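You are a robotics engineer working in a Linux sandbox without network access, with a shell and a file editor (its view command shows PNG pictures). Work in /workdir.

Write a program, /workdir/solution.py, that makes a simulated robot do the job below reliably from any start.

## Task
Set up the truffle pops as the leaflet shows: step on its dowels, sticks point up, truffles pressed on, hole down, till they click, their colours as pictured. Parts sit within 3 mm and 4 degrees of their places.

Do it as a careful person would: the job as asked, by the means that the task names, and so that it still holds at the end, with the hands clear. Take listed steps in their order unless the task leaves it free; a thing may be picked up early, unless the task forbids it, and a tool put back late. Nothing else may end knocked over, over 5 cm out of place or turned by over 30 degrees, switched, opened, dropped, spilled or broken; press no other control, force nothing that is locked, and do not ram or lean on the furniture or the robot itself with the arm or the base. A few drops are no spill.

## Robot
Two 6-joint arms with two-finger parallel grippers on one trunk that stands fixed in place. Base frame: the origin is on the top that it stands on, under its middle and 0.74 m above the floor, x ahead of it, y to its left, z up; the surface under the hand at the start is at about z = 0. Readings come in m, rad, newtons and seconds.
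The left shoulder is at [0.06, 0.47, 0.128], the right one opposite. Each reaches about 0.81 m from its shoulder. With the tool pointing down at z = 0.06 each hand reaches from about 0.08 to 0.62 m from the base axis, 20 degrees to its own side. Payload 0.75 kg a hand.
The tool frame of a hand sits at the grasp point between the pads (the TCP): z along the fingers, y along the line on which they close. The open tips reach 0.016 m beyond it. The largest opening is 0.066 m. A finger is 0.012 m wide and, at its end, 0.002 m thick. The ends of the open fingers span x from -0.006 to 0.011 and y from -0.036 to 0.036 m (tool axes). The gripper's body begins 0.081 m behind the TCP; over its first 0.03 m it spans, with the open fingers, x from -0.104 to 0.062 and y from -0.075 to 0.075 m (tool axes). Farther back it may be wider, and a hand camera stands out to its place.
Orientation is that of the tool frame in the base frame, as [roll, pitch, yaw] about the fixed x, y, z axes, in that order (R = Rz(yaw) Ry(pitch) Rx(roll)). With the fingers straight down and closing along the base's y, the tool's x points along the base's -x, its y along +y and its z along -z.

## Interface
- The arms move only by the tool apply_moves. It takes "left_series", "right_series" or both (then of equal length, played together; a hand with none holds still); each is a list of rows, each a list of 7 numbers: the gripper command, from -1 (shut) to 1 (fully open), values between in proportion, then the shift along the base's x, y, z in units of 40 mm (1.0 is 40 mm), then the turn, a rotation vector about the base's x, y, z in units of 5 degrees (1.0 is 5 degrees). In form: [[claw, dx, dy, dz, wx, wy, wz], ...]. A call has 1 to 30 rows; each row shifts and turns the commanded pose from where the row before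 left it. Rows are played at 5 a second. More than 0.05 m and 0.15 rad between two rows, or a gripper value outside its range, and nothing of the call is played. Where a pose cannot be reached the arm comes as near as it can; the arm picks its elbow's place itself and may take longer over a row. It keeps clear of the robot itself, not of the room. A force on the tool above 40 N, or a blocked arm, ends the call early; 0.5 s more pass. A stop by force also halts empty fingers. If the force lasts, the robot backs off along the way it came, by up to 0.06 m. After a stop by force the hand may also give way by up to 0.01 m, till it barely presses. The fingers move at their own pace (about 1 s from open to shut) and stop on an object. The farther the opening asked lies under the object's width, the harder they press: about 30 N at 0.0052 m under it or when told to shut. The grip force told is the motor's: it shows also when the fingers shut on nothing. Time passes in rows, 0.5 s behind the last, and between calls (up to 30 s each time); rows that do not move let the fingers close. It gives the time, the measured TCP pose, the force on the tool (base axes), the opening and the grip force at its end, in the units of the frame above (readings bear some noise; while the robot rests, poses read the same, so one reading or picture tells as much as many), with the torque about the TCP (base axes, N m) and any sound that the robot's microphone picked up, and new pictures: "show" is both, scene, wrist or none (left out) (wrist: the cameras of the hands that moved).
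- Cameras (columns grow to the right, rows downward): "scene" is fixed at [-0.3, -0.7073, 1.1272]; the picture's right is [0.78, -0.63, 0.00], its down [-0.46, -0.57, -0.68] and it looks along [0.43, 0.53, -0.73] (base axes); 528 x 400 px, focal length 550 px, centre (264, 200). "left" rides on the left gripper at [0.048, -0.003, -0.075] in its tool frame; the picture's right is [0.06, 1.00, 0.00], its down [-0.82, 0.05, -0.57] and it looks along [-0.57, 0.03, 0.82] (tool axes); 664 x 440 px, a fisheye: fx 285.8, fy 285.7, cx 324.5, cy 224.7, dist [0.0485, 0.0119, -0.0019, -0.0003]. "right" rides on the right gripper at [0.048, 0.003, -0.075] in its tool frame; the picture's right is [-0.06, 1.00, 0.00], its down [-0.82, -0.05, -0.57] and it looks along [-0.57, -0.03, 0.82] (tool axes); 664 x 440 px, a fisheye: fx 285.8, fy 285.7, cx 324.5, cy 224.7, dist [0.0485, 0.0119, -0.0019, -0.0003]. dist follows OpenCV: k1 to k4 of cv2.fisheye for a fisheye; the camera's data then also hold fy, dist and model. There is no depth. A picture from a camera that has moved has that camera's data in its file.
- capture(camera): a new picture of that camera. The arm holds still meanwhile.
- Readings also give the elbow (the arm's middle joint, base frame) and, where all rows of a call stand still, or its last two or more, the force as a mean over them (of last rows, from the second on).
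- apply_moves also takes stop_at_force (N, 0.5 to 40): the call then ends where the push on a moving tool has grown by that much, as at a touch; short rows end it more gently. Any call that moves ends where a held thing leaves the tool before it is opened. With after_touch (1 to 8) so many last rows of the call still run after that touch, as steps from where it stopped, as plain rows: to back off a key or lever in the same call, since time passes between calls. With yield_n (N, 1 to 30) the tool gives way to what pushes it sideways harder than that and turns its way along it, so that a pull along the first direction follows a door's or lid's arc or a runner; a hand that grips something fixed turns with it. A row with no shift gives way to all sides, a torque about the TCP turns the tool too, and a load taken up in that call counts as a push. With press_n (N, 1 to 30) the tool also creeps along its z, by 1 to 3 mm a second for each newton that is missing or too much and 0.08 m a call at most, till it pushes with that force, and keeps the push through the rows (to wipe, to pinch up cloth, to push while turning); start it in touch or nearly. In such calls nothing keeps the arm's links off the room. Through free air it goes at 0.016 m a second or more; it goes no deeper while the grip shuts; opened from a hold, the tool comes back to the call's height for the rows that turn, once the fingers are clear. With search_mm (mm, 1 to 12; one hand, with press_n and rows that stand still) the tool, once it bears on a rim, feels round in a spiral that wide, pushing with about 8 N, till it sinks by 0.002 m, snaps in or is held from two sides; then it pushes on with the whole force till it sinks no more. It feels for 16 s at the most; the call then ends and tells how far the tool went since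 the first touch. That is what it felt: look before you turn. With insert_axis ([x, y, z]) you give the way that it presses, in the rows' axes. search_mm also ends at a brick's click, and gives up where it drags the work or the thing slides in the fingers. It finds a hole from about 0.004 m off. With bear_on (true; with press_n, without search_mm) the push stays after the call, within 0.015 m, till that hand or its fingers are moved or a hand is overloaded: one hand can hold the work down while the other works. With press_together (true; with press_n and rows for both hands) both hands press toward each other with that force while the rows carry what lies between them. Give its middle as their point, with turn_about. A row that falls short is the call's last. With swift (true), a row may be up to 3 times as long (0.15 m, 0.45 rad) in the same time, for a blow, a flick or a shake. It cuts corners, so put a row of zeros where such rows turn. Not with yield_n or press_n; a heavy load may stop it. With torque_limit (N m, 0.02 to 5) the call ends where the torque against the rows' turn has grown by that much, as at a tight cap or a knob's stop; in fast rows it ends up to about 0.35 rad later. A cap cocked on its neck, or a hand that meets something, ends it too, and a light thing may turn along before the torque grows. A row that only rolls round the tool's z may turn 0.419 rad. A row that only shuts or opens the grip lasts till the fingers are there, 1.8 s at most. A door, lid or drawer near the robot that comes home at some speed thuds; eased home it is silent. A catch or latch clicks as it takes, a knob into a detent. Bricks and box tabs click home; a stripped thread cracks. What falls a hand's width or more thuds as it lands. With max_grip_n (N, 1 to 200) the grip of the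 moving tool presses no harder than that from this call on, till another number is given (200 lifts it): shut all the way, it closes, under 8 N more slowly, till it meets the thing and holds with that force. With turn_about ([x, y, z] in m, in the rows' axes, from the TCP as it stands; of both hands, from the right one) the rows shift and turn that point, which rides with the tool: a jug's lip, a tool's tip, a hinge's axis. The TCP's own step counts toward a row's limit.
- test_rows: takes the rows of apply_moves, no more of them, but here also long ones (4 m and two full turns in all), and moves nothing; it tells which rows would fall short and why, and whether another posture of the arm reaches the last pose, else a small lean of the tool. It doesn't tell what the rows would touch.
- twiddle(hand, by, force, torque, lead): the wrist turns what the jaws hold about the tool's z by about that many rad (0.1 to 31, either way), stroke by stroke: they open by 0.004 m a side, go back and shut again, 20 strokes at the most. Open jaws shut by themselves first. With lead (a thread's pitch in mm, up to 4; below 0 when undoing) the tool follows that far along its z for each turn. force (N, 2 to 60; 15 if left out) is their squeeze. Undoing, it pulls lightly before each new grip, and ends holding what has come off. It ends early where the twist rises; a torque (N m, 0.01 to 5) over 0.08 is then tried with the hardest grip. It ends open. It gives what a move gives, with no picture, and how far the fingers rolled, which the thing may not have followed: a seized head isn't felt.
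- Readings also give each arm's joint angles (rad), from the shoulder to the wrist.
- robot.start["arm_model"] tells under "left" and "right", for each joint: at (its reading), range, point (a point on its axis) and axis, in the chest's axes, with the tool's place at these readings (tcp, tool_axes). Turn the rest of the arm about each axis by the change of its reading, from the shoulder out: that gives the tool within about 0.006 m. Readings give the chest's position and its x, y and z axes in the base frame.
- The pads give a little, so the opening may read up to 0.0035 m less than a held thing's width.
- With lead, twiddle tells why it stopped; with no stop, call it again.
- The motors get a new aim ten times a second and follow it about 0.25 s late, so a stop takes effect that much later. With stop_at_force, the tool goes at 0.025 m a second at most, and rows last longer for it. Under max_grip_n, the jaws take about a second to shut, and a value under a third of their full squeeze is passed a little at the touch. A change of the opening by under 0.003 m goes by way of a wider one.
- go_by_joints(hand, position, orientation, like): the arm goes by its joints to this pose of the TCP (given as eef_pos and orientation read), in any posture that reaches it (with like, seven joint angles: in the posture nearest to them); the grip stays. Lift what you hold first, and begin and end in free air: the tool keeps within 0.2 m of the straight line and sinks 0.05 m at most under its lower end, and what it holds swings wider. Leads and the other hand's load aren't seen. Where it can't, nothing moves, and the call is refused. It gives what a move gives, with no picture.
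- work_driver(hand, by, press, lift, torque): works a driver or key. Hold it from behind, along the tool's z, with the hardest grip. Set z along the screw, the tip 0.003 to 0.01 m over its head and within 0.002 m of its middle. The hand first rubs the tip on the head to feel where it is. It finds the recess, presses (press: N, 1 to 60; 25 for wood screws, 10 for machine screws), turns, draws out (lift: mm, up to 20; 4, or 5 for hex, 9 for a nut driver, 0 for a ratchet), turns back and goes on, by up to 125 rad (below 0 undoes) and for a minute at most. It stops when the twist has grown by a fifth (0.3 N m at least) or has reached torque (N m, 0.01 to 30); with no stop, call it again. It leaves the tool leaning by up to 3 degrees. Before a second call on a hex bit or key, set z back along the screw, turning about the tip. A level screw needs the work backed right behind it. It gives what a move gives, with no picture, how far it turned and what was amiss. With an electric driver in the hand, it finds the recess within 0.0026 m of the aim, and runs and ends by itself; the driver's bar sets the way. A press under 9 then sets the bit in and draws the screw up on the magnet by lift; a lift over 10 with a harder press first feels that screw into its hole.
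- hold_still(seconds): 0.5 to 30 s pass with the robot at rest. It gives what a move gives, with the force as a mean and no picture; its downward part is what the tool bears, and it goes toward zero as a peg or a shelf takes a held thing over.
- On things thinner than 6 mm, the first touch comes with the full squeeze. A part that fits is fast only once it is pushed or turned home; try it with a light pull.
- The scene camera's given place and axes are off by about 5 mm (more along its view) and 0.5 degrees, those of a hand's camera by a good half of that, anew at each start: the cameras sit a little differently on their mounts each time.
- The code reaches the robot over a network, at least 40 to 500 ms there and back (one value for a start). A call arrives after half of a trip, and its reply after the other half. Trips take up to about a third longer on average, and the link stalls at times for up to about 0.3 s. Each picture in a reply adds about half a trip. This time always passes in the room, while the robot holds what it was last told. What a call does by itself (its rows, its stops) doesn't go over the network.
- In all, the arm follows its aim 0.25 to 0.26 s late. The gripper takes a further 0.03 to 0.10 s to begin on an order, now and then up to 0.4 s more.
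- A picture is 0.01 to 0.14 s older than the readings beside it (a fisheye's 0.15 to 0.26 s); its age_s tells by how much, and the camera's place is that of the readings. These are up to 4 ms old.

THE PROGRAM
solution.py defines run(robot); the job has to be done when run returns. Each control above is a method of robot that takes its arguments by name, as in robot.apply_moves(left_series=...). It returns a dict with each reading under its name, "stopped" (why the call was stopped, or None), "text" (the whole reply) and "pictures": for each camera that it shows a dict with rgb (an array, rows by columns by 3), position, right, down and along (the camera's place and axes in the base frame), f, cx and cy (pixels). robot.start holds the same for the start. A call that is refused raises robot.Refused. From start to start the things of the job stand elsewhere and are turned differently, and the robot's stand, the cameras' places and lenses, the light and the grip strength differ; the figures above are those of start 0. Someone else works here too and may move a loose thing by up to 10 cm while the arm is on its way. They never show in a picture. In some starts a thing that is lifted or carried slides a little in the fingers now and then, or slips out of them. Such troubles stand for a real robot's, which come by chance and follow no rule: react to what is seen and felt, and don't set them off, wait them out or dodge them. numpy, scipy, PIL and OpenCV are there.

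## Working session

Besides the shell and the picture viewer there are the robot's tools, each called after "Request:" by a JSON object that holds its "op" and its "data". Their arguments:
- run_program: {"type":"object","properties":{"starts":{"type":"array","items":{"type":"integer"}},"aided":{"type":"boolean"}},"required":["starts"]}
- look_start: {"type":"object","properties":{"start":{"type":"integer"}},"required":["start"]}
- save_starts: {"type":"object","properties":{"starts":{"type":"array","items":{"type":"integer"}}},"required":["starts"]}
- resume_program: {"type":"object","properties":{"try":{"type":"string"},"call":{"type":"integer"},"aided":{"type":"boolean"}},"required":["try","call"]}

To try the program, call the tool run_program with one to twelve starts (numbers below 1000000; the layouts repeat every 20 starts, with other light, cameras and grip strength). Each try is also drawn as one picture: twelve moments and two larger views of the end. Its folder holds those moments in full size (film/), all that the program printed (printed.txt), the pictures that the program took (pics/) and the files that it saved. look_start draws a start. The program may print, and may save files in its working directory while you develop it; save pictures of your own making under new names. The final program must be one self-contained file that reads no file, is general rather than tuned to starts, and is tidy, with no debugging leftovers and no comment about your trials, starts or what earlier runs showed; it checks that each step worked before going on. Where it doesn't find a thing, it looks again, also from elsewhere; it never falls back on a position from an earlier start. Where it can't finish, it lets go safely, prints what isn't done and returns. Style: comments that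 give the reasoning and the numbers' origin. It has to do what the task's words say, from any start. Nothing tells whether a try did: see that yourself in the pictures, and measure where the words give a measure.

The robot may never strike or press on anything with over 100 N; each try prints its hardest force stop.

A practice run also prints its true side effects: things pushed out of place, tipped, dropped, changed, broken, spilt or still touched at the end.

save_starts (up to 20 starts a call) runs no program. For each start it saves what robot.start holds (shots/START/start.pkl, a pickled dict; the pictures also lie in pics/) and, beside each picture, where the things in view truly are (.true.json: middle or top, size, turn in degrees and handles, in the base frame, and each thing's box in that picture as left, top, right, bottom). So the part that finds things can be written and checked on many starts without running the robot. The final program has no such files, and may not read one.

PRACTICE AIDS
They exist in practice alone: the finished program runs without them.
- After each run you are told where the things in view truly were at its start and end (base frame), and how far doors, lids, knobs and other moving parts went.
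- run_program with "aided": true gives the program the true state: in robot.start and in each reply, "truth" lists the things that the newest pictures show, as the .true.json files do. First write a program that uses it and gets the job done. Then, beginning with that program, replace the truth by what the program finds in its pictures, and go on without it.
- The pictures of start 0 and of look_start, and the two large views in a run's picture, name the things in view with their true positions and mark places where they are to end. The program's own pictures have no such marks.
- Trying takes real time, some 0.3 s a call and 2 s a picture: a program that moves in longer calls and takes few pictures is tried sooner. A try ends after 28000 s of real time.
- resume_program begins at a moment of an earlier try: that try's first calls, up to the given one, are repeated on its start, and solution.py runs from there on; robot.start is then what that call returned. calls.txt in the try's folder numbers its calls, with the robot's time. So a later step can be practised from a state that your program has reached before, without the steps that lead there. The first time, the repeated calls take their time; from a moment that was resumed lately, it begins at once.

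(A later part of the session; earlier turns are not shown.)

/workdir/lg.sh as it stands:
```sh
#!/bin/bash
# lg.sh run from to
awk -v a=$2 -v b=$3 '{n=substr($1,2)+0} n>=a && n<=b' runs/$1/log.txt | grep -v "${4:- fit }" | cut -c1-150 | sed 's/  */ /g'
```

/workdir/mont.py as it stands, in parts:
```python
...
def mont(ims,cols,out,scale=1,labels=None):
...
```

Request:
{"op": "run_program", "data": {"starts": [25,30,33,34,59,62,43,46,49,52,56,58], "aided": true}}

```text
start 25: the program ran to its end; ended at 1823 s after 614 calls; force stops 0; side effects: none; picture: runs/019_start25/film.png
truly, at the start (base frame, m): pop stand middle [0.227, -0.013, 0.033], turned 154.0 degrees; upper step middle [0.424, 0.002, 0.029], turned -91.0 degrees; pop stick middle [0.352, 0.307, 0.07], turned -91.0 degrees; pop stick middle [0.351, 0.265, 0.07], turned -91.0 degrees; pop stick middle [0.35, 0.223, 0.07], turned -91.0 degrees; pop stick middle [0.349, 0.181, 0.07], turned -91.0 degrees; pop stick middle [0.402, 0.305, 0.07], turned -91.0 degrees; pop stick middle [0.401, 0.263, 0.07], turned -91.0 degrees; pop stick middle [0.4, 0.221, 0.07], turned -91.0 degrees; pop stick middle [0.399, 0.179, 0.07], turned -91.0 degrees; raspberry truffle middle [0.474, -0.163, 0.029], turned 39.0 degrees; cocoa truffle middle [0.495, -0.316, 0.029], turned 113.0 degrees; almond truffle middle [0.284, -0.191, 0.03], turned 161.0 degrees; raspberry truffle middle [0.399, -0.475, 0.016], turned 75.0 degrees; almond truffle middle [0.218, -0.142, 0.029], turned -149.0 degrees; raspberry truffle middle [0.355, -0.261, 0.033], turned 142.0 degrees
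truly, at the end (base frame, m): pop stand middle [0.227, -0.012, 0.033], turned 154.0 degrees; upper step middle [0.214, -0.038, 0.054], turned -26.0 degrees; pop stick middle [0.284, -0.073, 0.102], turned -145.0 degrees; pop stick middle [0.236, -0.048, 0.101], turned -121.0 degrees; pop stick middle [0.187, -0.025, 0.1], turned -102.0 degrees; pop stick middle [0.138, -0.002, 0.099], turned -132.0 degrees; pop stick middle [0.311, -0.02, 0.072], turned -117.0 degrees; pop stick middle [0.263, 0.003, 0.072], turned -101.0 degrees; pop stick middle [0.214, 0.026, 0.071], turned -123.0 degrees; raspberry truffle middle [0.233, -0.047, 0.15], turned 127.0 degrees; cocoa truffle middle [0.495, -0.316, 0.029], turned 113.0 degrees; almond truffle middle [0.281, -0.074, 0.151], turned 164.0 degrees; raspberry truffle middle [0.399, -0.475, 0.016], turned 75.0 degrees; almond truffle middle [0.135, -0.001, 0.149], turned -159.0 degrees; raspberry truffle middle [0.162, 0.05, 0.119], turned 174.0 degrees; cocoa truffle middle [0.184, -0.025, 0.15], turned 20.0 degrees
Setback: the left hand has no proper hold of the truffle.
The truffle has slipped out of the left hand.
Setback: no almond truffle is to be seen.
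Setback: the almond truffle isn't where it was.
Setback: the almond truffle isn't where it was.
Setback: the almond truffle isn't where it was.
Setback: the almond truffle isn't where it was.
Setback: the almond truffle isn't where it was.
Setback: the almond truffle isn't where it was.
Setback: the almond truffle isn't where it was.
Setback: the almond truffle isn't where it was.
Setback: the almond truffle isn't where it was.
Setback: the almond truffle isn't where it was.
Setback: the almond truffle isn't where it was.
Setback: the almond truffle isn't where it was.
Setback: the almond truffle isn't where it was.
Setback: no almond truffle is to be seen.
Setback: the almond truffle isn't where it was.
Setback: the almond truffle isn't where it was.
Setback: the almond truffle isn't where it was.
Not done: place 5 has no truffle; place 6 has no truffle; place 7 has no truffle; the pops aren't checked.

start 30: the program ran to its end; ended at 1347 s after 511 calls; force stops 0; side effects: none; picture: runs/019_start30/film.png
truly, at the start (base frame, m): pop stand middle [0.228, -0.041, 0.033], turned -1.0 degrees; upper step middle [0.435, 0.018, 0.029], turned -90.0 degrees; pop stick middle [0.356, 0.321, 0.07], turned -90.0 degrees; pop stick middle [0.355, 0.279, 0.07], turned -90.0 degrees; pop stick middle [0.355, 0.237, 0.07], turned -90.0 degrees; pop stick middle [0.355, 0.195, 0.07], turned -90.0 degrees; pop stick middle [0.406, 0.321, 0.07], turned -90.0 degrees; pop stick middle [0.405, 0.279, 0.07], turned -90.0 degrees; pop stick middle [0.405, 0.237, 0.07], turned -90.0 degrees; pop stick middle [0.405, 0.195, 0.07], turned -90.0 degrees; raspberry truffle middle [0.229, 0.15, 0.029], turned -41.0 degrees; cocoa truffle middle [0.391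, -0.264, 0.033], turned 61.0 degrees; almond truffle middle [0.325, -0.431, 0.015], turned -21.0 degrees; raspberry truffle middle [0.492, -0.391, 0.029], turned 4.0 degrees; almond truffle middle [0.286, -0.311, 0.029], turned -7.0 degrees; raspberry truffle middle [0.374, -0.43, 0.015], turned 141.0 degrees
truly, at the end (base frame, m): pop stand middle [0.228, -0.04, 0.033], turned 0.0 degrees; upper step middle [0.228, -0.011, 0.054], turned 0.0 degrees; pop stick middle [0.307, -0.011, 0.102], turned -104.0 degrees; pop stick middle [0.253, -0.011, 0.101], turned -128.0 degrees; pop stick middle [0.199, -0.011, 0.1], turned -105.0 degrees; pop stick middle [0.145, -0.01, 0.099], turned -120.0 degrees; pop stick middle [0.307, -0.069, 0.072], turned -96.0 degrees; pop stick middle [0.254, -0.068, 0.071], turned -135.0 degrees; pop stick middle [0.199, -0.069, 0.07], turned -133.0 degrees; raspberry truffle middle [0.196, -0.011, 0.15], turned -130.0 degrees; cocoa truffle middle [0.196, -0.068, 0.12], turned 79.0 degrees; almond truffle middle [0.142, -0.009, 0.149], turned -6.0 degrees; raspberry truffle middle [0.304, -0.068, 0.121], turned 54.0 degrees; almond truffle middle [0.304, -0.011, 0.151], turned 55.0 degrees; raspberry truffle middle [0.144, -0.066, 0.119], turned 110.0 degrees; cocoa truffle middle [0.25, -0.01, 0.15], turned -117.0 degrees
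Setback: the almond truffle isn't where it was.
The truffle pops are set up.

start 33: the program ran to its end; ended at 1621 s after 595 calls; force stops 0; side effects: none; picture: runs/019_start33/film.png
truly, at the start (base frame, m): pop stand middle [0.21, 0.04, 0.033], turned 136.0 degrees; upper step middle [0.464, 0.047, 0.029], turned -115.0 degrees; pop stick middle [0.357, 0.356, 0.07], turned -90.0 degrees; pop stick middle [0.357, 0.314, 0.07], turned -90.0 degrees; pop stick middle [0.357, 0.272, 0.07], turned -90.0 degrees; pop stick middle [0.357, 0.23, 0.07], turned -90.0 degrees; pop stick middle [0.407, 0.356, 0.07], turned -90.0 degrees; pop stick middle [0.407, 0.314, 0.07], turned -90.0 degrees; pop stick middle [0.407, 0.272, 0.07], turned -90.0 degrees; pop stick middle [0.407, 0.23, 0.07], turned -90.0 degrees; raspberry truffle middle [0.357, -0.217, 0.033], turned -58.0 degrees; cocoa truffle middle [0.259, -0.289, 0.029], turned 165.0 degrees; almond truffle middle [0.492, -0.264, 0.029], turned 17.0 degrees; raspberry truffle middle [0.299, -0.127, 0.029], turned -107.0 degrees; almond truffle middle [0.437, -0.272, 0.033], turned -54.0 degrees; raspberry truffle middle [0.498, -0.176, 0.029], turned 112.0 degrees
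truly, at the end (base frame, m): pop stand middle [0.21, 0.04, 0.033], turned 136.0 degrees; upper step middle [0.189, 0.02, 0.053], turned -44.0 degrees; pop stick middle [0.244, -0.036, 0.102], turned -89.0 degrees; pop stick middle [0.205, 0.001, 0.101], turned -111.0 degrees; pop stick middle [0.166, 0.038, 0.1], turned -106.0 degrees; pop stick middle [0.127, 0.076, 0.098], turned -126.0 degrees; pop stick middle [0.168, 0.117, 0.07], turned 151.0 degrees; pop stick middle [0.16, 0.089, 0.04], turned 54.0 degrees; pop stick middle [0.246, 0.042, 0.072], turned -105.0 degrees; pop stick middle [0.285, 0.005, 0.073], turned -75.0 degrees; raspberry truffle middle [0.357, -0.217, 0.033], turned -58.0 degrees; cocoa truffle middle [0.162, 0.038, 0.149], turned 179.0 degrees; almond truffle middle [0.123, 0.077, 0.148], turned 117.0 degrees; raspberry truffle middle [0.201, 0.0, 0.15], turned 14.0 degrees; almond truffle middle [0.24, -0.036, 0.151], turned 52.0 degrees; raspberry truffle middle [0.164, 0.117, 0.119], turned 55.0 degrees
Setback: the truffle doesn't click.
Setback: no stick is seen upright at place 7.
Setback: no stick can be brought to the stand.
Setback: no hand can take the fallen stick.
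Setback: no hand can take the fallen stick.
Setback: no hand can take the fallen stick.
Setback: no hand can take the fallen stick.
Setback: no hand can take the fallen stick.
Setback: no hand can take the fallen stick.
Setback: no hand can take the fallen stick.
Setback: no hand can take the fallen stick.
Setback: no hand can take the fallen stick.
Setback: no hand can take the fallen stick.
Setback: no hand can take the fallen stick.
Setback: no hand can take the fallen stick.
Setback: no hand can take the fallen stick.
Setback: no hand can take the fallen stick.
Not done: place 7 has no stick; place 5 has no truffle; place 6 has no truffle; place 7 has no truffle; the pops aren't checked.

start 34: the program ran to its end; ended at 1320 s after 518 calls; force stops 0; side effects: none; picture: runs/019_start34/film.png
truly, at the start (base frame, m): pop stand middle [0.289, -0.031, 0.034], turned -89.0 degrees; upper step middle [0.429, -0.028, 0.029], turned -89.0 degrees; pop stick middle [0.343, 0.273, 0.07], turned -89.0 degrees; pop stick middle [0.344, 0.231, 0.07], turned -89.0 degrees; pop stick middle [0.345, 0.189, 0.07], turned -89.0 degrees; pop stick middle [0.346, 0.147, 0.07], turned -89.0 degrees; pop stick middle [0.393, 0.274, 0.07], turned -89.0 degrees; pop stick middle [0.394, 0.232, 0.07], turned -89.0 degrees; pop stick middle [0.395, 0.19, 0.07], turned -89.0 degrees; pop stick middle [0.396, 0.148, 0.07], turned -89.0 degrees; raspberry truffle middle [0.413, -0.359, 0.033], turned 112.0 degrees; cocoa truffle middle [0.483, -0.197, 0.029], turned 74.0 degrees; almond truffle middle [0.462, -0.475, 0.015], turned -107.0 degrees; raspberry truffle middle [0.273, -0.407, 0.029], turned 174.0 degrees; almond truffle middle [0.485,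 -0.011, 0.029], turned -158.0 degrees; raspberry truffle middle [0.387, -0.487, 0.015], turned -122.0 degrees
truly, at the end (base frame, m): pop stand middle [0.289, -0.031, 0.034], turned -89.0 degrees; upper step middle [0.318, -0.031, 0.055], turned -89.0 degrees; pop stick middle [0.319, -0.11, 0.102], turned -111.0 degrees; pop stick middle [0.319, -0.059, 0.102], turned -118.0 degrees; pop stick middle [0.319, -0.003, 0.102], turned -108.0 degrees; pop stick middle [0.318, 0.052, 0.102], turned -105.0 degrees; pop stick middle [0.261, -0.111, 0.072], turned -130.0 degrees; pop stick middle [0.261, -0.057, 0.072], turned -118.0 degrees; pop stick middle [0.26, 0.049, 0.072], turned -59.0 degrees; raspberry truffle middle [0.322, -0.002, 0.151], turned 157.0 degrees; cocoa truffle middle [0.319, -0.062, 0.151], turned 95.0 degrees; almond truffle middle [0.26, -0.055, 0.121], turned 12.0 degrees; raspberry truffle middle [0.263, 0.05, 0.121], turned 124.0 degrees; almond truffle middle [0.319, 0.053, 0.151], turned -144.0 degrees; raspberry truffle middle [0.261, -0.11, 0.121], turned -55.0 degrees; cocoa truffle middle [0.264, -0.004, 0.121], turned 80.0 degrees
Setback: the almond truffle isn't where it was.
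Setback: the stand isn't where it was.
Setback: the stand isn't where it was.
Setback: the stand isn't where it was.
Setback: the stand isn't where it was.
Setback: the stand isn't where it was.
Setback: the stand isn't where it was.
Setback: the stand isn't where it was.
Setback: the stand isn't where it was.
Setback: the stand isn't where it was.
Setback: the stand isn't where it was.
The truffle pops are set up.

start 59: the program ran to its end; ended at 927 s after 386 calls; force stops 0; side effects: none; picture: runs/019_start59/film.png
truly, at the start (base frame, m): pop stand middle [0.212, -0.045, 0.034], turned -122.0 degrees; upper step middle [0.437, -0.042, 0.029], turned -90.0 degrees; pop stick middle [0.355, 0.261, 0.07], turned -90.0 degrees; pop stick middle [0.356, 0.219, 0.07], turned -90.0 degrees; pop stick middle [0.356, 0.177, 0.07], turned -90.0 degrees; pop stick middle [0.356, 0.135, 0.07], turned -90.0 degrees; pop stick middle [0.405, 0.261, 0.07], turned -90.0 degrees; pop stick middle [0.406, 0.219, 0.07], turned -90.0 degrees; pop stick middle [0.406, 0.177, 0.07], turned -90.0 degrees; pop stick middle [0.406, 0.135, 0.07], turned -90.0 degrees; raspberry truffle middle [0.281, -0.355, 0.029], turned -170.0 degrees; cocoa truffle middle [0.28, -0.231, 0.029], turned -127.0 degrees; almond truffle middle [0.498, -0.134, 0.029], turned 119.0 degrees; raspberry truffle middle [0.36, -0.417, 0.033], turned -89.0 degrees; almond truffle middle [0.292, -0.417, 0.029], turned -106.0 degrees; raspberry truffle middle [0.479, -0.315, 0.029], turned 106.0 degrees
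truly, at the end (base frame, m): pop stand middle [0.212, -0.045, 0.034], turned -122.0 degrees; upper step middle [0.237, -0.06, 0.055], turned -122.0 degrees; pop stick middle [0.196, -0.128, 0.102], turned -89.0 degrees; pop stick middle [0.224, -0.083, 0.102], turned -121.0 degrees; pop stick middle [0.252, -0.036, 0.102], turned -121.0 degrees; pop stick middle [0.281, 0.009, 0.102], turned -110.0 degrees; pop stick middle [0.143, -0.097, 0.072], turned -138.0 degrees; pop stick middle [0.174, -0.052, 0.072], turned -122.0 degrees; pop stick middle [0.203, -0.007, 0.072], turned -106.0 degrees; pop stick middle [0.229, 0.041, 0.072], turned -92.0 degrees; raspberry truffle middle [0.227, 0.043, 0.121], turned 126.0 degrees; cocoa truffle middle [0.205, -0.008, 0.121], turned -159.0 degrees; almond truffle middle [0.283, 0.008, 0.151], turned 161.0 degrees; raspberry truffle middle [0.142, -0.096, 0.121], turned -17.0 degrees; almond truffle middle [0.176, -0.051, 0.121], turned -108.0 degrees; raspberry truffle middle [0.253, -0.035, 0.151], turned 165.0 degrees
The truffle pops are set up.

start 62: the program ran to its end; ended at 1333 s after 499 calls; force stops 0; side effects: none; picture: runs/019_start62/film.png
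truly, at the start (base frame, m): pop stand middle [0.165, 0.086, 0.034], turned 101.0 degrees; upper step middle [0.384, 0.057, 0.029], turned -90.0 degrees; pop stick middle [0.304, 0.36, 0.07], turned -90.0 degrees; pop stick middle [0.304, 0.318, 0.07], turned -90.0 degrees; pop stick middle [0.304, 0.276, 0.07], turned -90.0 degrees; pop stick middle [0.304, 0.234, 0.07], turned -90.0 degrees; pop stick middle [0.354, 0.36, 0.07], turned -90.0 degrees; pop stick middle [0.354, 0.318, 0.07], turned -90.0 degrees; pop stick middle [0.354, 0.276, 0.07], turned -90.0 degrees; pop stick middle [0.354, 0.234, 0.07], turned -90.0 degrees; raspberry truffle middle [0.318, 0.13, 0.029], turned -83.0 degrees; cocoa truffle middle [0.471, -0.195, 0.029], turned -165.0 degrees; almond truffle middle [0.196, -0.219, 0.029], turned 51.0 degrees; raspberry truffle middle [0.297, -0.312, 0.033], turned -71.0 degrees; almond truffle middle [0.455, -0.288, 0.029], turned 159.0 degrees; raspberry truffle middle [0.201, -0.434, 0.015], turned 172.0 degrees
truly, at the end (base frame, m): pop stand middle [0.164, 0.086, 0.034], turned 101.0 degrees; upper step middle [0.136, 0.081, 0.055], turned -79.0 degrees; pop stick middle [0.119, 0.161, 0.102], turned -148.0 degrees; pop stick middle [0.129, 0.107, 0.102], turned -88.0 degrees; pop stick middle [0.209, 0.011, 0.072], turned -113.0 degrees; pop stick middle [0.196, 0.065, 0.072], turned -123.0 degrees; pop stick middle [0.186, 0.118, 0.072], turned -90.0 degrees; pop stick middle [0.139, 0.054, 0.102], turned -90.0 degrees; pop stick middle [0.149, 0.001, 0.102], turned -89.0 degrees; raspberry truffle middle [0.136, 0.054, 0.151], turned -88.0 degrees; cocoa truffle middle [0.126, 0.108, 0.151], turned -46.0 degrees; almond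 truffle middle [0.184, 0.118, 0.121], turned -89.0 degrees; raspberry truffle middle [0.175, 0.173, 0.121], turned -74.0 degrees; almond truffle middle [0.146, 0.002, 0.151], turned -127.0 degrees; raspberry truffle middle [0.211, 0.01, 0.121], turned -145.0 degrees; cocoa truffle middle [0.194, 0.067, 0.121], turned -118.0 degrees
Setback: the almond truffle isn't where it was.
The truffle pops are set up.

start 43: the program ran to its end; ended at 1515 s after 586 calls; force stops 0; side effects: none; picture: runs/019_start43/film.png
truly, at the start (base frame, m): pop stand middle [0.175, 0.106, 0.034], turned -135.0 degrees; upper step middle [0.417, 0.197, 0.029], turned 94.0 degrees; pop stick middle [0.304, 0.413, 0.07], turned -91.0 degrees; pop stick middle [0.304, 0.371, 0.07], turned -91.0 degrees; pop stick middle [0.303, 0.329, 0.07], turned -91.0 degrees; pop stick middle [0.303, 0.287, 0.07], turned -91.0 degrees; pop stick middle [0.354, 0.412, 0.07], turned -91.0 degrees; pop stick middle [0.354, 0.37, 0.07], turned -91.0 degrees; pop stick middle [0.353, 0.328, 0.07], turned -91.0 degrees; pop stick middle [0.353, 0.286, 0.07], turned -91.0 degrees; raspberry truffle middle [0.239, -0.163, 0.029], turned -47.0 degrees; cocoa truffle middle [0.432, -0.217, 0.029], turned 52.0 degrees; almond truffle middle [0.29, -0.346, 0.015], turned -175.0 degrees; raspberry truffle middle [0.407, -0.309, 0.029], turned -153.0 degrees; almond truffle middle [0.213, -0.268, 0.029], turned 20.0 degrees; raspberry truffle middle [0.293, -0.071, 0.033], turned 51.0 degrees
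truly, at the end (base frame, m): pop stand middle [0.175, 0.105, 0.034], turned -135.0 degrees; upper step middle [0.196, 0.085, 0.055], turned 45.0 degrees; pop stick middle [0.255, 0.142, 0.102], turned -133.0 degrees; pop stick middle [0.215, 0.103, 0.102], turned -75.0 degrees; pop stick middle [0.213, 0.182, 0.072], turned -104.0 degrees; pop stick middle [0.097, 0.068, 0.072], turned -166.0 degrees; pop stick middle [0.138, 0.107, 0.072], turned -153.0 degrees; pop stick middle [0.177, 0.065, 0.102], turned -87.0 degrees; pop stick middle [0.141, 0.027, 0.102], turned -91.0 degrees; raspberry truffle middle [0.215, 0.181, 0.121], turned -13.0 degrees; cocoa truffle middle [0.177, 0.142, 0.121], turned 143.0 degrees; almond truffle middle [0.14, 0.106, 0.121], turned 4.0 degrees; raspberry truffle middle [0.096, 0.068, 0.121], turned -126.0 degrees; almond truffle middle [0.143, 0.027, 0.151], turned 21.0 degrees; raspberry truffle middle [0.215, 0.101, 0.151], turned 94.0 degrees; cocoa truffle middle [0.177, 0.063, 0.151], turned -145.0 degrees
The truffle pops are set up.

start 46: the program ran to its end; ended at 1029 s after 376 calls; force stops 0; side effects: none; picture: runs/019_start46/film.png
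truly, at the start (base frame, m): pop stand middle [0.181, -0.02, 0.034], turned 83.0 degrees; upper step middle [0.382, -0.034, 0.029], turned -90.0 degrees; pop stick middle [0.301, 0.268, 0.07], turned -90.0 degrees; pop stick middle [0.301, 0.226, 0.07], turned -90.0 degrees; pop stick middle [0.301, 0.184, 0.07], turned -90.0 degrees; pop stick middle [0.301, 0.142, 0.07], turned -90.0 degrees; pop stick middle [0.351, 0.269, 0.07], turned -90.0 degrees; pop stick middle [0.351, 0.227, 0.07], turned -90.0 degrees; pop stick middle [0.351, 0.185, 0.07], turned -90.0 degrees; pop stick middle [0.351, 0.143, 0.07], turned -90.0 degrees; raspberry truffle middle [0.324, -0.156, 0.029], turned -124.0 degrees; cocoa truffle middle [0.336, -0.346, 0.033], turned -15.0 degrees; almond truffle middle [0.186, -0.258, 0.029], turned 10.0 degrees; raspberry truffle middle [0.372, -0.445, 0.029], turned 95.0 degrees; almond truffle middle [0.421, -0.176, 0.029], turned 9.0 degrees; raspberry truffle middle [0.219, -0.328, 0.029], turned 74.0 degrees
truly, at the end (base frame, m): pop stand middle [0.181, -0.02, 0.034], turned 83.0 degrees; upper step middle [0.152, -0.017, 0.055], turned -97.0 degrees; pop stick middle [0.141, -0.097, 0.102], turned -82.0 degrees; pop stick middle [0.148, -0.042, 0.102], turned -112.0 degrees; pop stick middle [0.2, -0.103, 0.072], turned -137.0 degrees; pop stick middle [0.206, -0.049, 0.072], turned -124.0 degrees; pop stick middle [0.212, 0.005, 0.072], turned -88.0 degrees; pop stick middle [0.218, 0.058, 0.072], turned -82.0 degrees; raspberry truffle middle [0.147, -0.04, 0.151], turned -132.0 degrees; cocoa truffle middle [0.204, -0.047, 0.121], turned 88.0 degrees; almond truffle middle [0.212, 0.007, 0.121], turned 5.0 degrees; raspberry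 truffle middle [0.2, -0.101, 0.121], turned 133.0 degrees; almond truffle middle [0.164, 0.067, 0.151], turned 32.0 degrees; raspberry truffle middle [0.218, 0.06, 0.121], turned 83.0 degrees; cocoa truffle middle [0.153, 0.013, 0.151], turned 146.0 degrees; almond truffle middle [0.139, -0.097, 0.151], turned -63.0 degrees
Setback: the almond truffle isn't where it was.
The truffle pops are set up.

start 49: the program ran to its end; ended at 1236 s after 495 calls; force stops 0; side effects: none; picture: runs/019_start49/film.png
truly, at the start (base frame, m): pop stand middle [0.239, 0.063, 0.034], turned -175.0 degrees; upper step middle [0.389, 0.11, 0.029], turned -90.0 degrees; pop stick middle [0.309, 0.413, 0.07], turned -90.0 degrees; pop stick middle [0.309, 0.371, 0.07], turned -90.0 degrees; pop stick middle [0.309, 0.329, 0.07], turned -90.0 degrees; pop stick middle [0.309, 0.287, 0.07], turned -90.0 degrees; pop stick middle [0.359, 0.413, 0.07], turned -90.0 degrees; pop stick middle [0.359, 0.371, 0.07], turned -90.0 degrees; pop stick middle [0.359, 0.329, 0.07], turned -90.0 degrees; pop stick middle [0.359, 0.287, 0.07], turned -90.0 degrees; raspberry truffle middle [0.28, -0.302, 0.029], turned 59.0 degrees; cocoa truffle middle [0.194, -0.154, 0.029], turned 123.0 degrees; almond truffle middle [0.21, -0.236, 0.029], turned -41.0 degrees; raspberry truffle middle [0.289, -0.215, 0.033], turned 143.0 degrees; almond truffle middle [0.231, -0.052, 0.029], turned -168.0 degrees; raspberry truffle middle [0.438, -0.116, 0.029], turned 161.0 degrees
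truly, at the end (base frame, m): pop stand middle [0.239, 0.063, 0.034], turned -175.0 degrees; upper step middle [0.242, 0.034, 0.055], turned 5.0 degrees; pop stick middle [0.316, 0.097, 0.072], turned -86.0 degrees; pop stick middle [0.265, 0.093, 0.072], turned -116.0 degrees; pop stick middle [0.27, 0.035, 0.102], turned -85.0 degrees; pop stick middle [0.321, 0.042, 0.102], turned -69.0 degrees; raspberry truffle middle [0.154, 0.084, 0.121], turned 64.0 degrees; cocoa truffle middle [0.218, 0.029, 0.151], turned 98.0 degrees; almond truffle middle [0.206, 0.089, 0.121], turned -6.0 degrees; raspberry truffle middle [0.314, 0.096, 0.121], turned -151.0 degrees; almond truffle middle [0.163, 0.031, 0.151], turned 166.0 degrees; raspberry truffle middle [0.272, 0.034, 0.151], turned 179.0 degrees; cocoa truffle middle [0.267, 0.091, 0.121], turned 72.0 degrees; almond truffle middle [0.319, 0.043, 0.151], turned -58.0 degrees; stick holder middle [0.33, 0.35, 0.028], turned -90.0 degrees; chilling tray middle [0.339, -0.158, 0.02], turned -90.0 degrees
The truffle pops are set up.

start 52: the program ran to its end; ended at 964 s after 396 calls; force stops 0; side effects: none; picture: runs/019_start52/film.png
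truly, at the start (base frame, m): pop stand middle [0.218, -0.004, 0.034], turned 65.0 degrees; upper step middle [0.377, -0.009, 0.029], turned -106.0 degrees; pop stick middle [0.347, 0.271, 0.07], turned -90.0 degrees; pop stick middle [0.347, 0.229, 0.07], turned -90.0 degrees; pop stick middle [0.347, 0.187, 0.07], turned -90.0 degrees; pop stick middle [0.347, 0.145, 0.07], turned -90.0 degrees; pop stick middle [0.397, 0.27, 0.07], turned -90.0 degrees; pop stick middle [0.397, 0.228, 0.07], turned -90.0 degrees; pop stick middle [0.397, 0.186, 0.07], turned -90.0 degrees; pop stick middle [0.397, 0.144, 0.07], turned -90.0 degrees; raspberry truffle middle [0.471, -0.329, 0.029], turned -171.0 degrees; cocoa truffle middle [0.203, -0.181, 0.029], turned 69.0 degrees; almond truffle middle [0.332, -0.348, 0.033], turned 159.0 degrees; raspberry truffle middle [0.233, -0.261, 0.029], turned 27.0 degrees; almond truffle middle [0.439, -0.476, 0.015], turned 178.0 degrees; raspberry truffle middle [0.342, -0.488, 0.015], turned 113.0 degrees
truly, at the end (base frame, m): pop stand middle [0.217, -0.004, 0.034], turned 66.0 degrees; upper step middle [0.189, 0.009, 0.054], turned -114.0 degrees; pop stick middle [0.173, -0.016, 0.1], turned -110.0 degrees; pop stick middle [0.206, -0.089, 0.072], turned -175.0 degrees; pop stick middle [0.228, -0.04, 0.073], turned -140.0 degrees; pop stick middle [0.25, 0.009, 0.074], turned -76.0 degrees; pop stick middle [0.272, 0.058, 0.075], turned -100.0 degrees; raspberry truffle middle [0.267, 0.059, 0.125], turned -72.0 degrees; cocoa truffle middle [0.222, -0.04, 0.122], turned 150.0 degrees; almond truffle middle [0.213, 0.083, 0.152], turned -117.0 degrees; raspberry truffle middle [0.168, -0.016, 0.15], turned 66.0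 degrees; almond truffle middle [0.245, 0.009, 0.123], turned 4.0 degrees; raspberry truffle middle [0.201, -0.088, 0.121], turned -76.0 degrees; cocoa truffle middle [0.19, 0.033, 0.151], turned 118.0 degrees; almond truffle middle [0.146, -0.064, 0.148], turned -76.0 degrees; chilling tray middle [0.374, -0.301, 0.02], turned -90.0 degrees
The truffle pops are set up.

start 56: the program ran to its end; ended at 1149 s after 466 calls; force stops 0; side effects: none; picture: runs/019_start56/film.png
truly, at the start (base frame, m): pop stand middle [0.272, 0.116, 0.034], turned -47.0 degrees; upper step middle [0.424, 0.092, 0.029], turned -91.0 degrees; pop stick middle [0.348, 0.396, 0.07], turned -91.0 degrees; pop stick middle [0.347, 0.354, 0.07], turned -91.0 degrees; pop stick middle [0.347, 0.312, 0.07], turned -91.0 degrees; pop stick middle [0.346, 0.27, 0.07], turned -91.0 degrees; pop stick middle [0.398, 0.395, 0.07], turned -91.0 degrees; pop stick middle [0.397, 0.353, 0.07], turned -91.0 degrees; pop stick middle [0.397, 0.311, 0.07], turned -91.0 degrees; pop stick middle [0.396, 0.269, 0.07], turned -91.0 degrees; raspberry truffle middle [0.286, -0.051, 0.029], turned 104.0 degrees; cocoa truffle middle [0.26, -0.226, 0.029], turned 60.0 degrees; almond truffle middle [0.491, -0.252, 0.029], turned -73.0 degrees; raspberry truffle middle [0.242, -0.107, 0.029], turned 79.0 degrees; almond truffle middle [0.332, -0.188, 0.033], turned 133.0 degrees; raspberry truffle middle [0.266, -0.308, 0.029], turned -179.0 degrees
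truly, at the end (base frame, m): pop stand middle [0.272, 0.116, 0.034], turned -47.0 degrees; upper step middle [0.293, 0.136, 0.055], turned -47.0 degrees; pop stick middle [0.239, 0.194, 0.102], turned -125.0 degrees; pop stick middle [0.273, 0.155, 0.102], turned -77.0 degrees; pop stick middle [0.306, 0.038, 0.072], turned -92.0 degrees; pop stick middle [0.268, 0.078, 0.072], turned -121.0 degrees; pop stick middle [0.197, 0.156, 0.072], turned -137.0 degrees; pop stick middle [0.233, 0.117, 0.072], turned -77.0 degrees; pop stick middle [0.312, 0.114, 0.102], turned -61.0 degrees; pop stick middle [0.347, 0.075, 0.102], turned -77.0 degrees; raspberry truffle middle [0.271, 0.153, 0.151], turned 72.0 degrees; cocoa truffle middle [0.314, 0.113, 0.151], turned 120.0 degrees; almond truffle middle [0.345, 0.074, 0.151], turned 2.0 degrees; raspberry truffle middle [0.199, 0.156, 0.121], turned 167.0 degrees; almond truffle middle [0.241, 0.193, 0.151], turned -139.0 degrees; raspberry truffle middle [0.306, 0.04, 0.121], turned 180.0 degrees
The truffle pops are set up.

start 58: the program ran to its end; ended at 979 s after 410 calls; force stops 0; side effects: none; picture: runs/019_start58/film.png
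truly, at the start (base frame, m): pop stand middle [0.227, -0.036, 0.034], turned -62.0 degrees; upper step middle [0.492, -0.044, 0.029], turned 93.0 degrees; pop stick middle [0.35, 0.273, 0.07], turned -90.0 degrees; pop stick middle [0.35, 0.231, 0.07], turned -90.0 degrees; pop stick middle [0.35, 0.189, 0.07], turned -90.0 degrees; pop stick middle [0.35, 0.147, 0.07], turned -90.0 degrees; pop stick middle [0.4, 0.273, 0.07], turned -90.0 degrees; pop stick middle [0.4, 0.231, 0.07], turned -90.0 degrees; pop stick middle [0.4, 0.189, 0.07], turned -90.0 degrees; pop stick middle [0.4, 0.147, 0.07], turned -90.0 degrees; raspberry truffle middle [0.275, -0.197, 0.029], turned -130.0 degrees; cocoa truffle middle [0.466, -0.205, 0.03], turned -27.0 degrees; almond truffle middle [0.493, -0.442, 0.029], turned -47.0 degrees; raspberry truffle middle [0.398, -0.438, 0.03], turned 103.0 degrees; almond truffle middle [0.368, -0.335, 0.033], turned -15.0 degrees; raspberry truffle middle [0.226, -0.28, 0.029], turned 148.0 degrees
truly, at the end (base frame, m): pop stand middle [0.227, -0.036, 0.034], turned -62.0 degrees; upper step middle [0.253, -0.023, 0.055], turned 118.0 degrees; pop stick middle [0.292, -0.093, 0.102], turned -111.0 degrees; pop stick middle [0.267, -0.047, 0.102], turned -106.0 degrees; pop stick middle [0.242, 0.001, 0.102], turned -106.0 degrees; pop stick middle [0.217, 0.05, 0.102], turned -106.0 degrees; pop stick middle [0.241, -0.122, 0.072], turned -139.0 degrees; pop stick middle [0.215, -0.073, 0.072], turned -123.0 degrees; pop stick middle [0.187, -0.027, 0.072], turned -102.0 degrees; pop stick middle [0.162, 0.023, 0.072], turned -118.0 degrees; raspberry truffle middle [0.244, 0.0, 0.151], turned -19.0 degrees; cocoa truffle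 middle [0.186, -0.028, 0.121], turned 44.0 degrees; almond truffle middle [0.217, -0.072, 0.121], turned -3.0 degrees; raspberry truffle middle [0.243, -0.122, 0.121], turned 76.0 degrees; almond truffle middle [0.218, 0.051, 0.151], turned 29.0 degrees; raspberry truffle middle [0.16, 0.024, 0.121], turned 135.0 degrees
The truffle pops are set up.
```

```bash
cd /workdir; grep -n -m1 "no proper hold" runs/019_start25/log.txt; n=$(grep -m1 "no proper hold" runs/019_start25/log.txt | sed 's/\[\([0-9]*\).*/\1/'); ./lg.sh 019_start25 $((n-32)) $((n+75))
```

```text
458:[358 1030] SETBACK the left hand has no proper hold of the truffle
[330 947] laid [290.6 100.9 31.6] [1.5 1.3 5.5] None
[333 953] lies None
[335 964] ball [291.1 104. 30.8] 0.181 1.0 dark 0.78 tilt 0 None
[335 964] merit 21.5
[335 964] TRUFFLE left almond -> 6 lean 20
[337 970] ball [291.1 104.9 30.9] 0.14 1.0 dark 0.79 tilt 0 None
[338 972] ball [291.1 105.1 30.4] 0.107 1.0 dark 1.04 tilt 0 None
[339 975] ball [290.6 105.2 30.3] 0.098 1.0 dark 1.05 tilt 0 None
[340 977] grip truffle tries 1 miss [0.3 1.1 1.8] opening 0.0314
[340 977] ball [290.4 104.4 30.7] 0.097 0.88 dark 1.02 tilt 0 None
[346 994] hole right 0 0.96 0.3345549 None
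[346 994] hole off [ 0.1 -2.6 -0. ] tilt 52
[348 1005] point 6 [ 0.6 0. -0. ] 0.49 0.35 TRUE d[-1.7 -1.4 0.7] z0.071 yaw-124.0 tilt1
[350 1010] settle [ 0.3 -1.1 0.3]
[351 1013] settle [-0.9 0.5 1.6]
[352 1015] settle [ 0.3 1.5 -1.4]
[353 1018] settle [ 0.7 0.7 -0.1]
[354 1021] settle [-0.1 -0.5 0.7]
[355 1024] skin 0.66
[355 1024] load moved [0.3 0.1 1.3] [-1. 31.8 1.9]
[355 1024] over [-0.5 0.3 11.1] [-0.3 31.5 1.5] [ 1.1 -0.9 5.3] None
[357 1028] LOOSE
[358 1030] SETBACK the left hand has no proper hold of the truffle
[383 1108] SETBACK no almond truffle is to be seen
[395 1149] SETBACK the almond truffle isn't where it was
[408 1188] SETBACK the almond truffle isn't where it was
[421 1228] SETBACK the almond truffle isn't where it was
```

View /workdir/runs/019_start25/film.png

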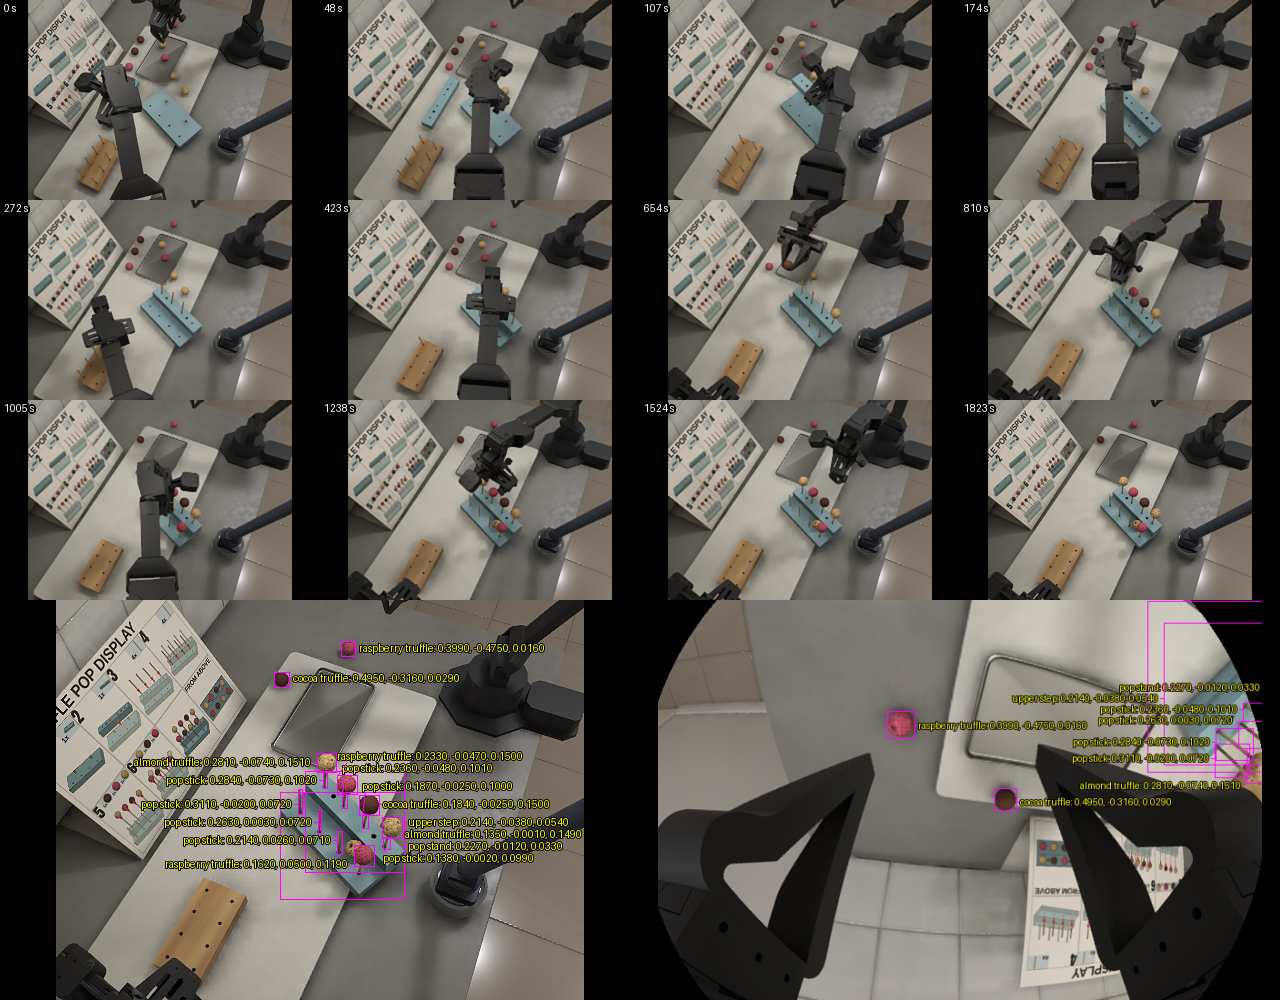

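```bash
cd /workdir && cat mont.py; n=$(grep -m1 "doesn't click" runs/019_start33/log.txt | sed 's/\[\([0-9]*\).*/\1/'); ./lg.sh 019_start33 $((n-38)) $((n+35)); python3 - <<'E'
import cv2,numpy as np
from mont import mont
ims=[cv2.resize(cv2.imread(f'runs/019_start25/im/{i:04d}_left.jpg')[100:400,170:480],None,fx=1.3,fy=1.3) for i in (348,350,353,354,355,358)]
mont(ims,3,'v/m.png')
E
```

```text
import sys,cv2,numpy as np,os
def mont(ims,cols,out,scale=1,labels=None):
    o=[]
    for i,im in enumerate(ims):
        if isinstance(im,str):
            l=os.path.basename(im); im=cv2.imread(im)
        else: l=''
        if labels: l=str(labels[i])
        im=cv2.resize(im,None,fx=scale,fy=scale,interpolation=cv2.INTER_CUBIC if scale>1 else cv2.INTER_AREA) if scale!=1 else im.copy()
        cv2.putText(im,l,(4,14),0,0.45,(0,255,255),1); o.append(im)
    h=max(i.shape[0] for i in o);w=max(i.shape[1] for i in o)
    o=[cv2.copyMakeBorder(i,0,h-i.shape[0],0,w-i.shape[1],0) for i in o]
    while len(o)%cols:o.append(o[0]*0)
    cv2.imwrite(out,np.vstack([np.hstack(o[i:i+cols]) for i in range(0,len(o),cols)]))
if __name__=='__main__':
    mont(sys.argv[3:],int(sys.argv[1]),'/workdir/v/m.png',float(sys.argv[2]))
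[354 900] lies TRUE d[ 8.3 4. -3.6] z0.029 yaw6.0 tilt0
[356 910] ball [393.3 66.7 30.4] 0.183 1.0 dark 0.82 tilt 22 TRUE d[ 4.7 -1.7 -1.4] z0.029 yaw6.0 tilt0
[356 910] merit 25.0
[356 910] TRUFFLE left almond -> 6 lean 5
[358 914] ball [393.4 67.4 31. ] 0.134 1.0 dark 0.71 tilt 138 TRUE d[ 4.6 -2.4 -2. ] z0.029 yaw6.0 tilt0
[359 916] ball [393.5 67.4 31.1] 0.104 1.0 dark 0.9 tilt 138 TRUE d[ 4.5 -2.4 -2.1] z0.029 yaw6.0 tilt0
[360 918] ball [393.4 67.6 31. ] 0.093 1.0 dark 1.01 tilt 138 TRUE d[ 4.6 -2.6 -2. ] z0.029 yaw6.0 tilt0
[361 919] ball [393.3 67.8 31. ] 0.093 1.0 dark 1.03 tilt 138 TRUE d[ 4.7 -2.8 -2. ] z0.029 yaw6.0 tilt0
[362 921] ball [393.4 67.1 31.2] 0.093 1.0 dark 1.03 tilt 138 TRUE d[ 4.6 -2.1 -2.2] z0.029 yaw6.0 tilt0
[363 922] grip truffle tries 3 miss [-1.1 0.5 1.7] opening 0.0314
[363 922] ball [393. 67.1 30.9] 0.092 0.83 dark 1.06 tilt 138 TRUE d[ 4. -2.1 -1.9] z0.029 yaw6.0 tilt0
[369 938] load moved [ 1.6 -1.1 -1.1] [-0. -0. -0.]
[369 938] hole right 0 0.88 0.29381463 TRUE d[ 4.3 -4.8 -0.3] z0.259 yaw-17.0 tilt65
[369 938] hole off [114.3 77.5 -1.1] tilt 68
[372 953] point 6 [ 0.3 2.9 -0. ] 0.49 0.44 TRUE d[5.1 0.2 1.9] z0.071 yaw-74.0 tilt4
[374 957] settle [-1.2 1.4 0.5]
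[375 960] settle [-1. -0.1 0.1]
[376 962] settle [-0.1 -1. 1.2]
[377 965] settle [ 0.9 -0.6 -0.8]
[378 967] settle [-0.4 0.1 -1. ]
[379 969] over [-0.6 0. 7.5] [-0.2 -0.1 0.1] [-0.1 -1.9 3. ] TRUE d[ 4.8 -0.4 -0.9] z0.125 yaw94.0 tilt2
[380 972] over [-2.8 0.1 0.9] [-0.4 0.1 0.2] [-0.7 -2.5 6.9] TRUE d[ 4.3 0.2 -0.5] z0.119 yaw94.0 tilt2
[382 975] LOOSE
[383 976] over [-2.8 0.4 1.5] [2. 1.1 0.3] [0.6 0. 0.4] TRUE d[ 4.8 -0.1 -0.1] z0.12 yaw93.0 tilt1
[384 978] over [-3.3 -0.6 0.7] [1.6 1.2 0.2] [ 1.5 -0.9 3. ] TRUE d[ 4.2 0.1 -0.4] z0.119 yaw93.0 tilt1
[386 981] LOOSE
[387 982] over [-3.4 -0.3 1.3] [2. 1.2 0.2] [-0.7 0.4 -0.3] TRUE d[ 4.4 -0. -0. ] z0.12 yaw93.0 tilt1
[388 985] over [-3.4 -0.7 0.3] [1.9 1.1 0.2] [-0.5 2.5 3.9] TRUE d[ 4.3 -0. -0. ] z0.119 yaw93.0 tilt1
[390 987] LOOSE
[391 989] load moved [-0.1 0. 1.2] [0. 0. 0.]
[391 989] over [-3.5 -0.3 1.2] [1.9 1.1 0.2] [ 1.1 -2.1 0.5] TRUE d[ 4.5 -0.1 0. ] z0.12 yaw92.0 tilt2
[392 992] over [-4.2 -0.3 -0.1] [2. 1.3 0.2] [-0.3 -0.1 10.1] TRUE d[ 5. -1.1 -0.6] z0.118 yaw93.0 tilt2
[392 992] SETBACK the truffle doesn't click
[402 1025] hole right 0 0.92 0.30644763 TRUE d[ 3.2 -4.5 -0.8] z0.252 yaw-17.0 tilt65
[402 1025] hole off [ 1.7 -1.9 -0.1] tilt 68
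[402 1025] merit 108.7
[402 1025] LAY [290. 140. 29.] tilt 0
[410 1045] laid [290.5 138.4 31. ] [0.5 0. 6.5] TRUE d[ 3.5 -1.4 -1. ] z0.03 yaw-15.0 tilt3
[413 1050] lies TRUE d[ 4.5 -1.4 -2. ] z0.029 yaw-15.0 tilt0
[415 1053] ball [290.8 138.5 30.4] 0.181 1.0 dark 0.82 tilt 0 None
[415 1053] merit 19.0
[415 1053] TRUFFLE left almond -> 6 lean 12
[417 1057] ball [290.9 139.2 31. ] 0.141 1.0 dark 0.83 tilt 0 None
[418 1060] ball [290.9 139.5 30.9] 0.102 1.0 dark 1.02 tilt 0 TRUE d[ 4.1 -2.5 -1.9] z0.029 yaw-15.0 tilt0
[419 1062] ball [290.6 139.8 31.1] 0.091 1.0 dark 0.99 tilt 0 TRUE d[ 4.4 -2.8 -2.1] z0.029 yaw-15.0 tilt0
[420 1064] grip truffle tries 1 miss [-0.8 0.3 -0.5] opening 0.0306
[420 1064] ball [290.7 138.6 31. ] 0.091 0.79 dark 1.05 tilt 0 TRUE d[ 3.3 -2.6 -2. ] z0.029 yaw-15.0 tilt0
[425 1078] hole right 0 0.96 0.29323813 TRUE d[ 2.7 -4.6 0.2] z0.254 yaw-23.0 tilt58
[425 1078] hole off [ 2.3 -2. -0.5] tilt 60
[427 1089] point 6 [ 3.8 -1. -0.1] -0.01 0.3 None
[427 1089] SETBACK no stick is seen upright at place 7
```

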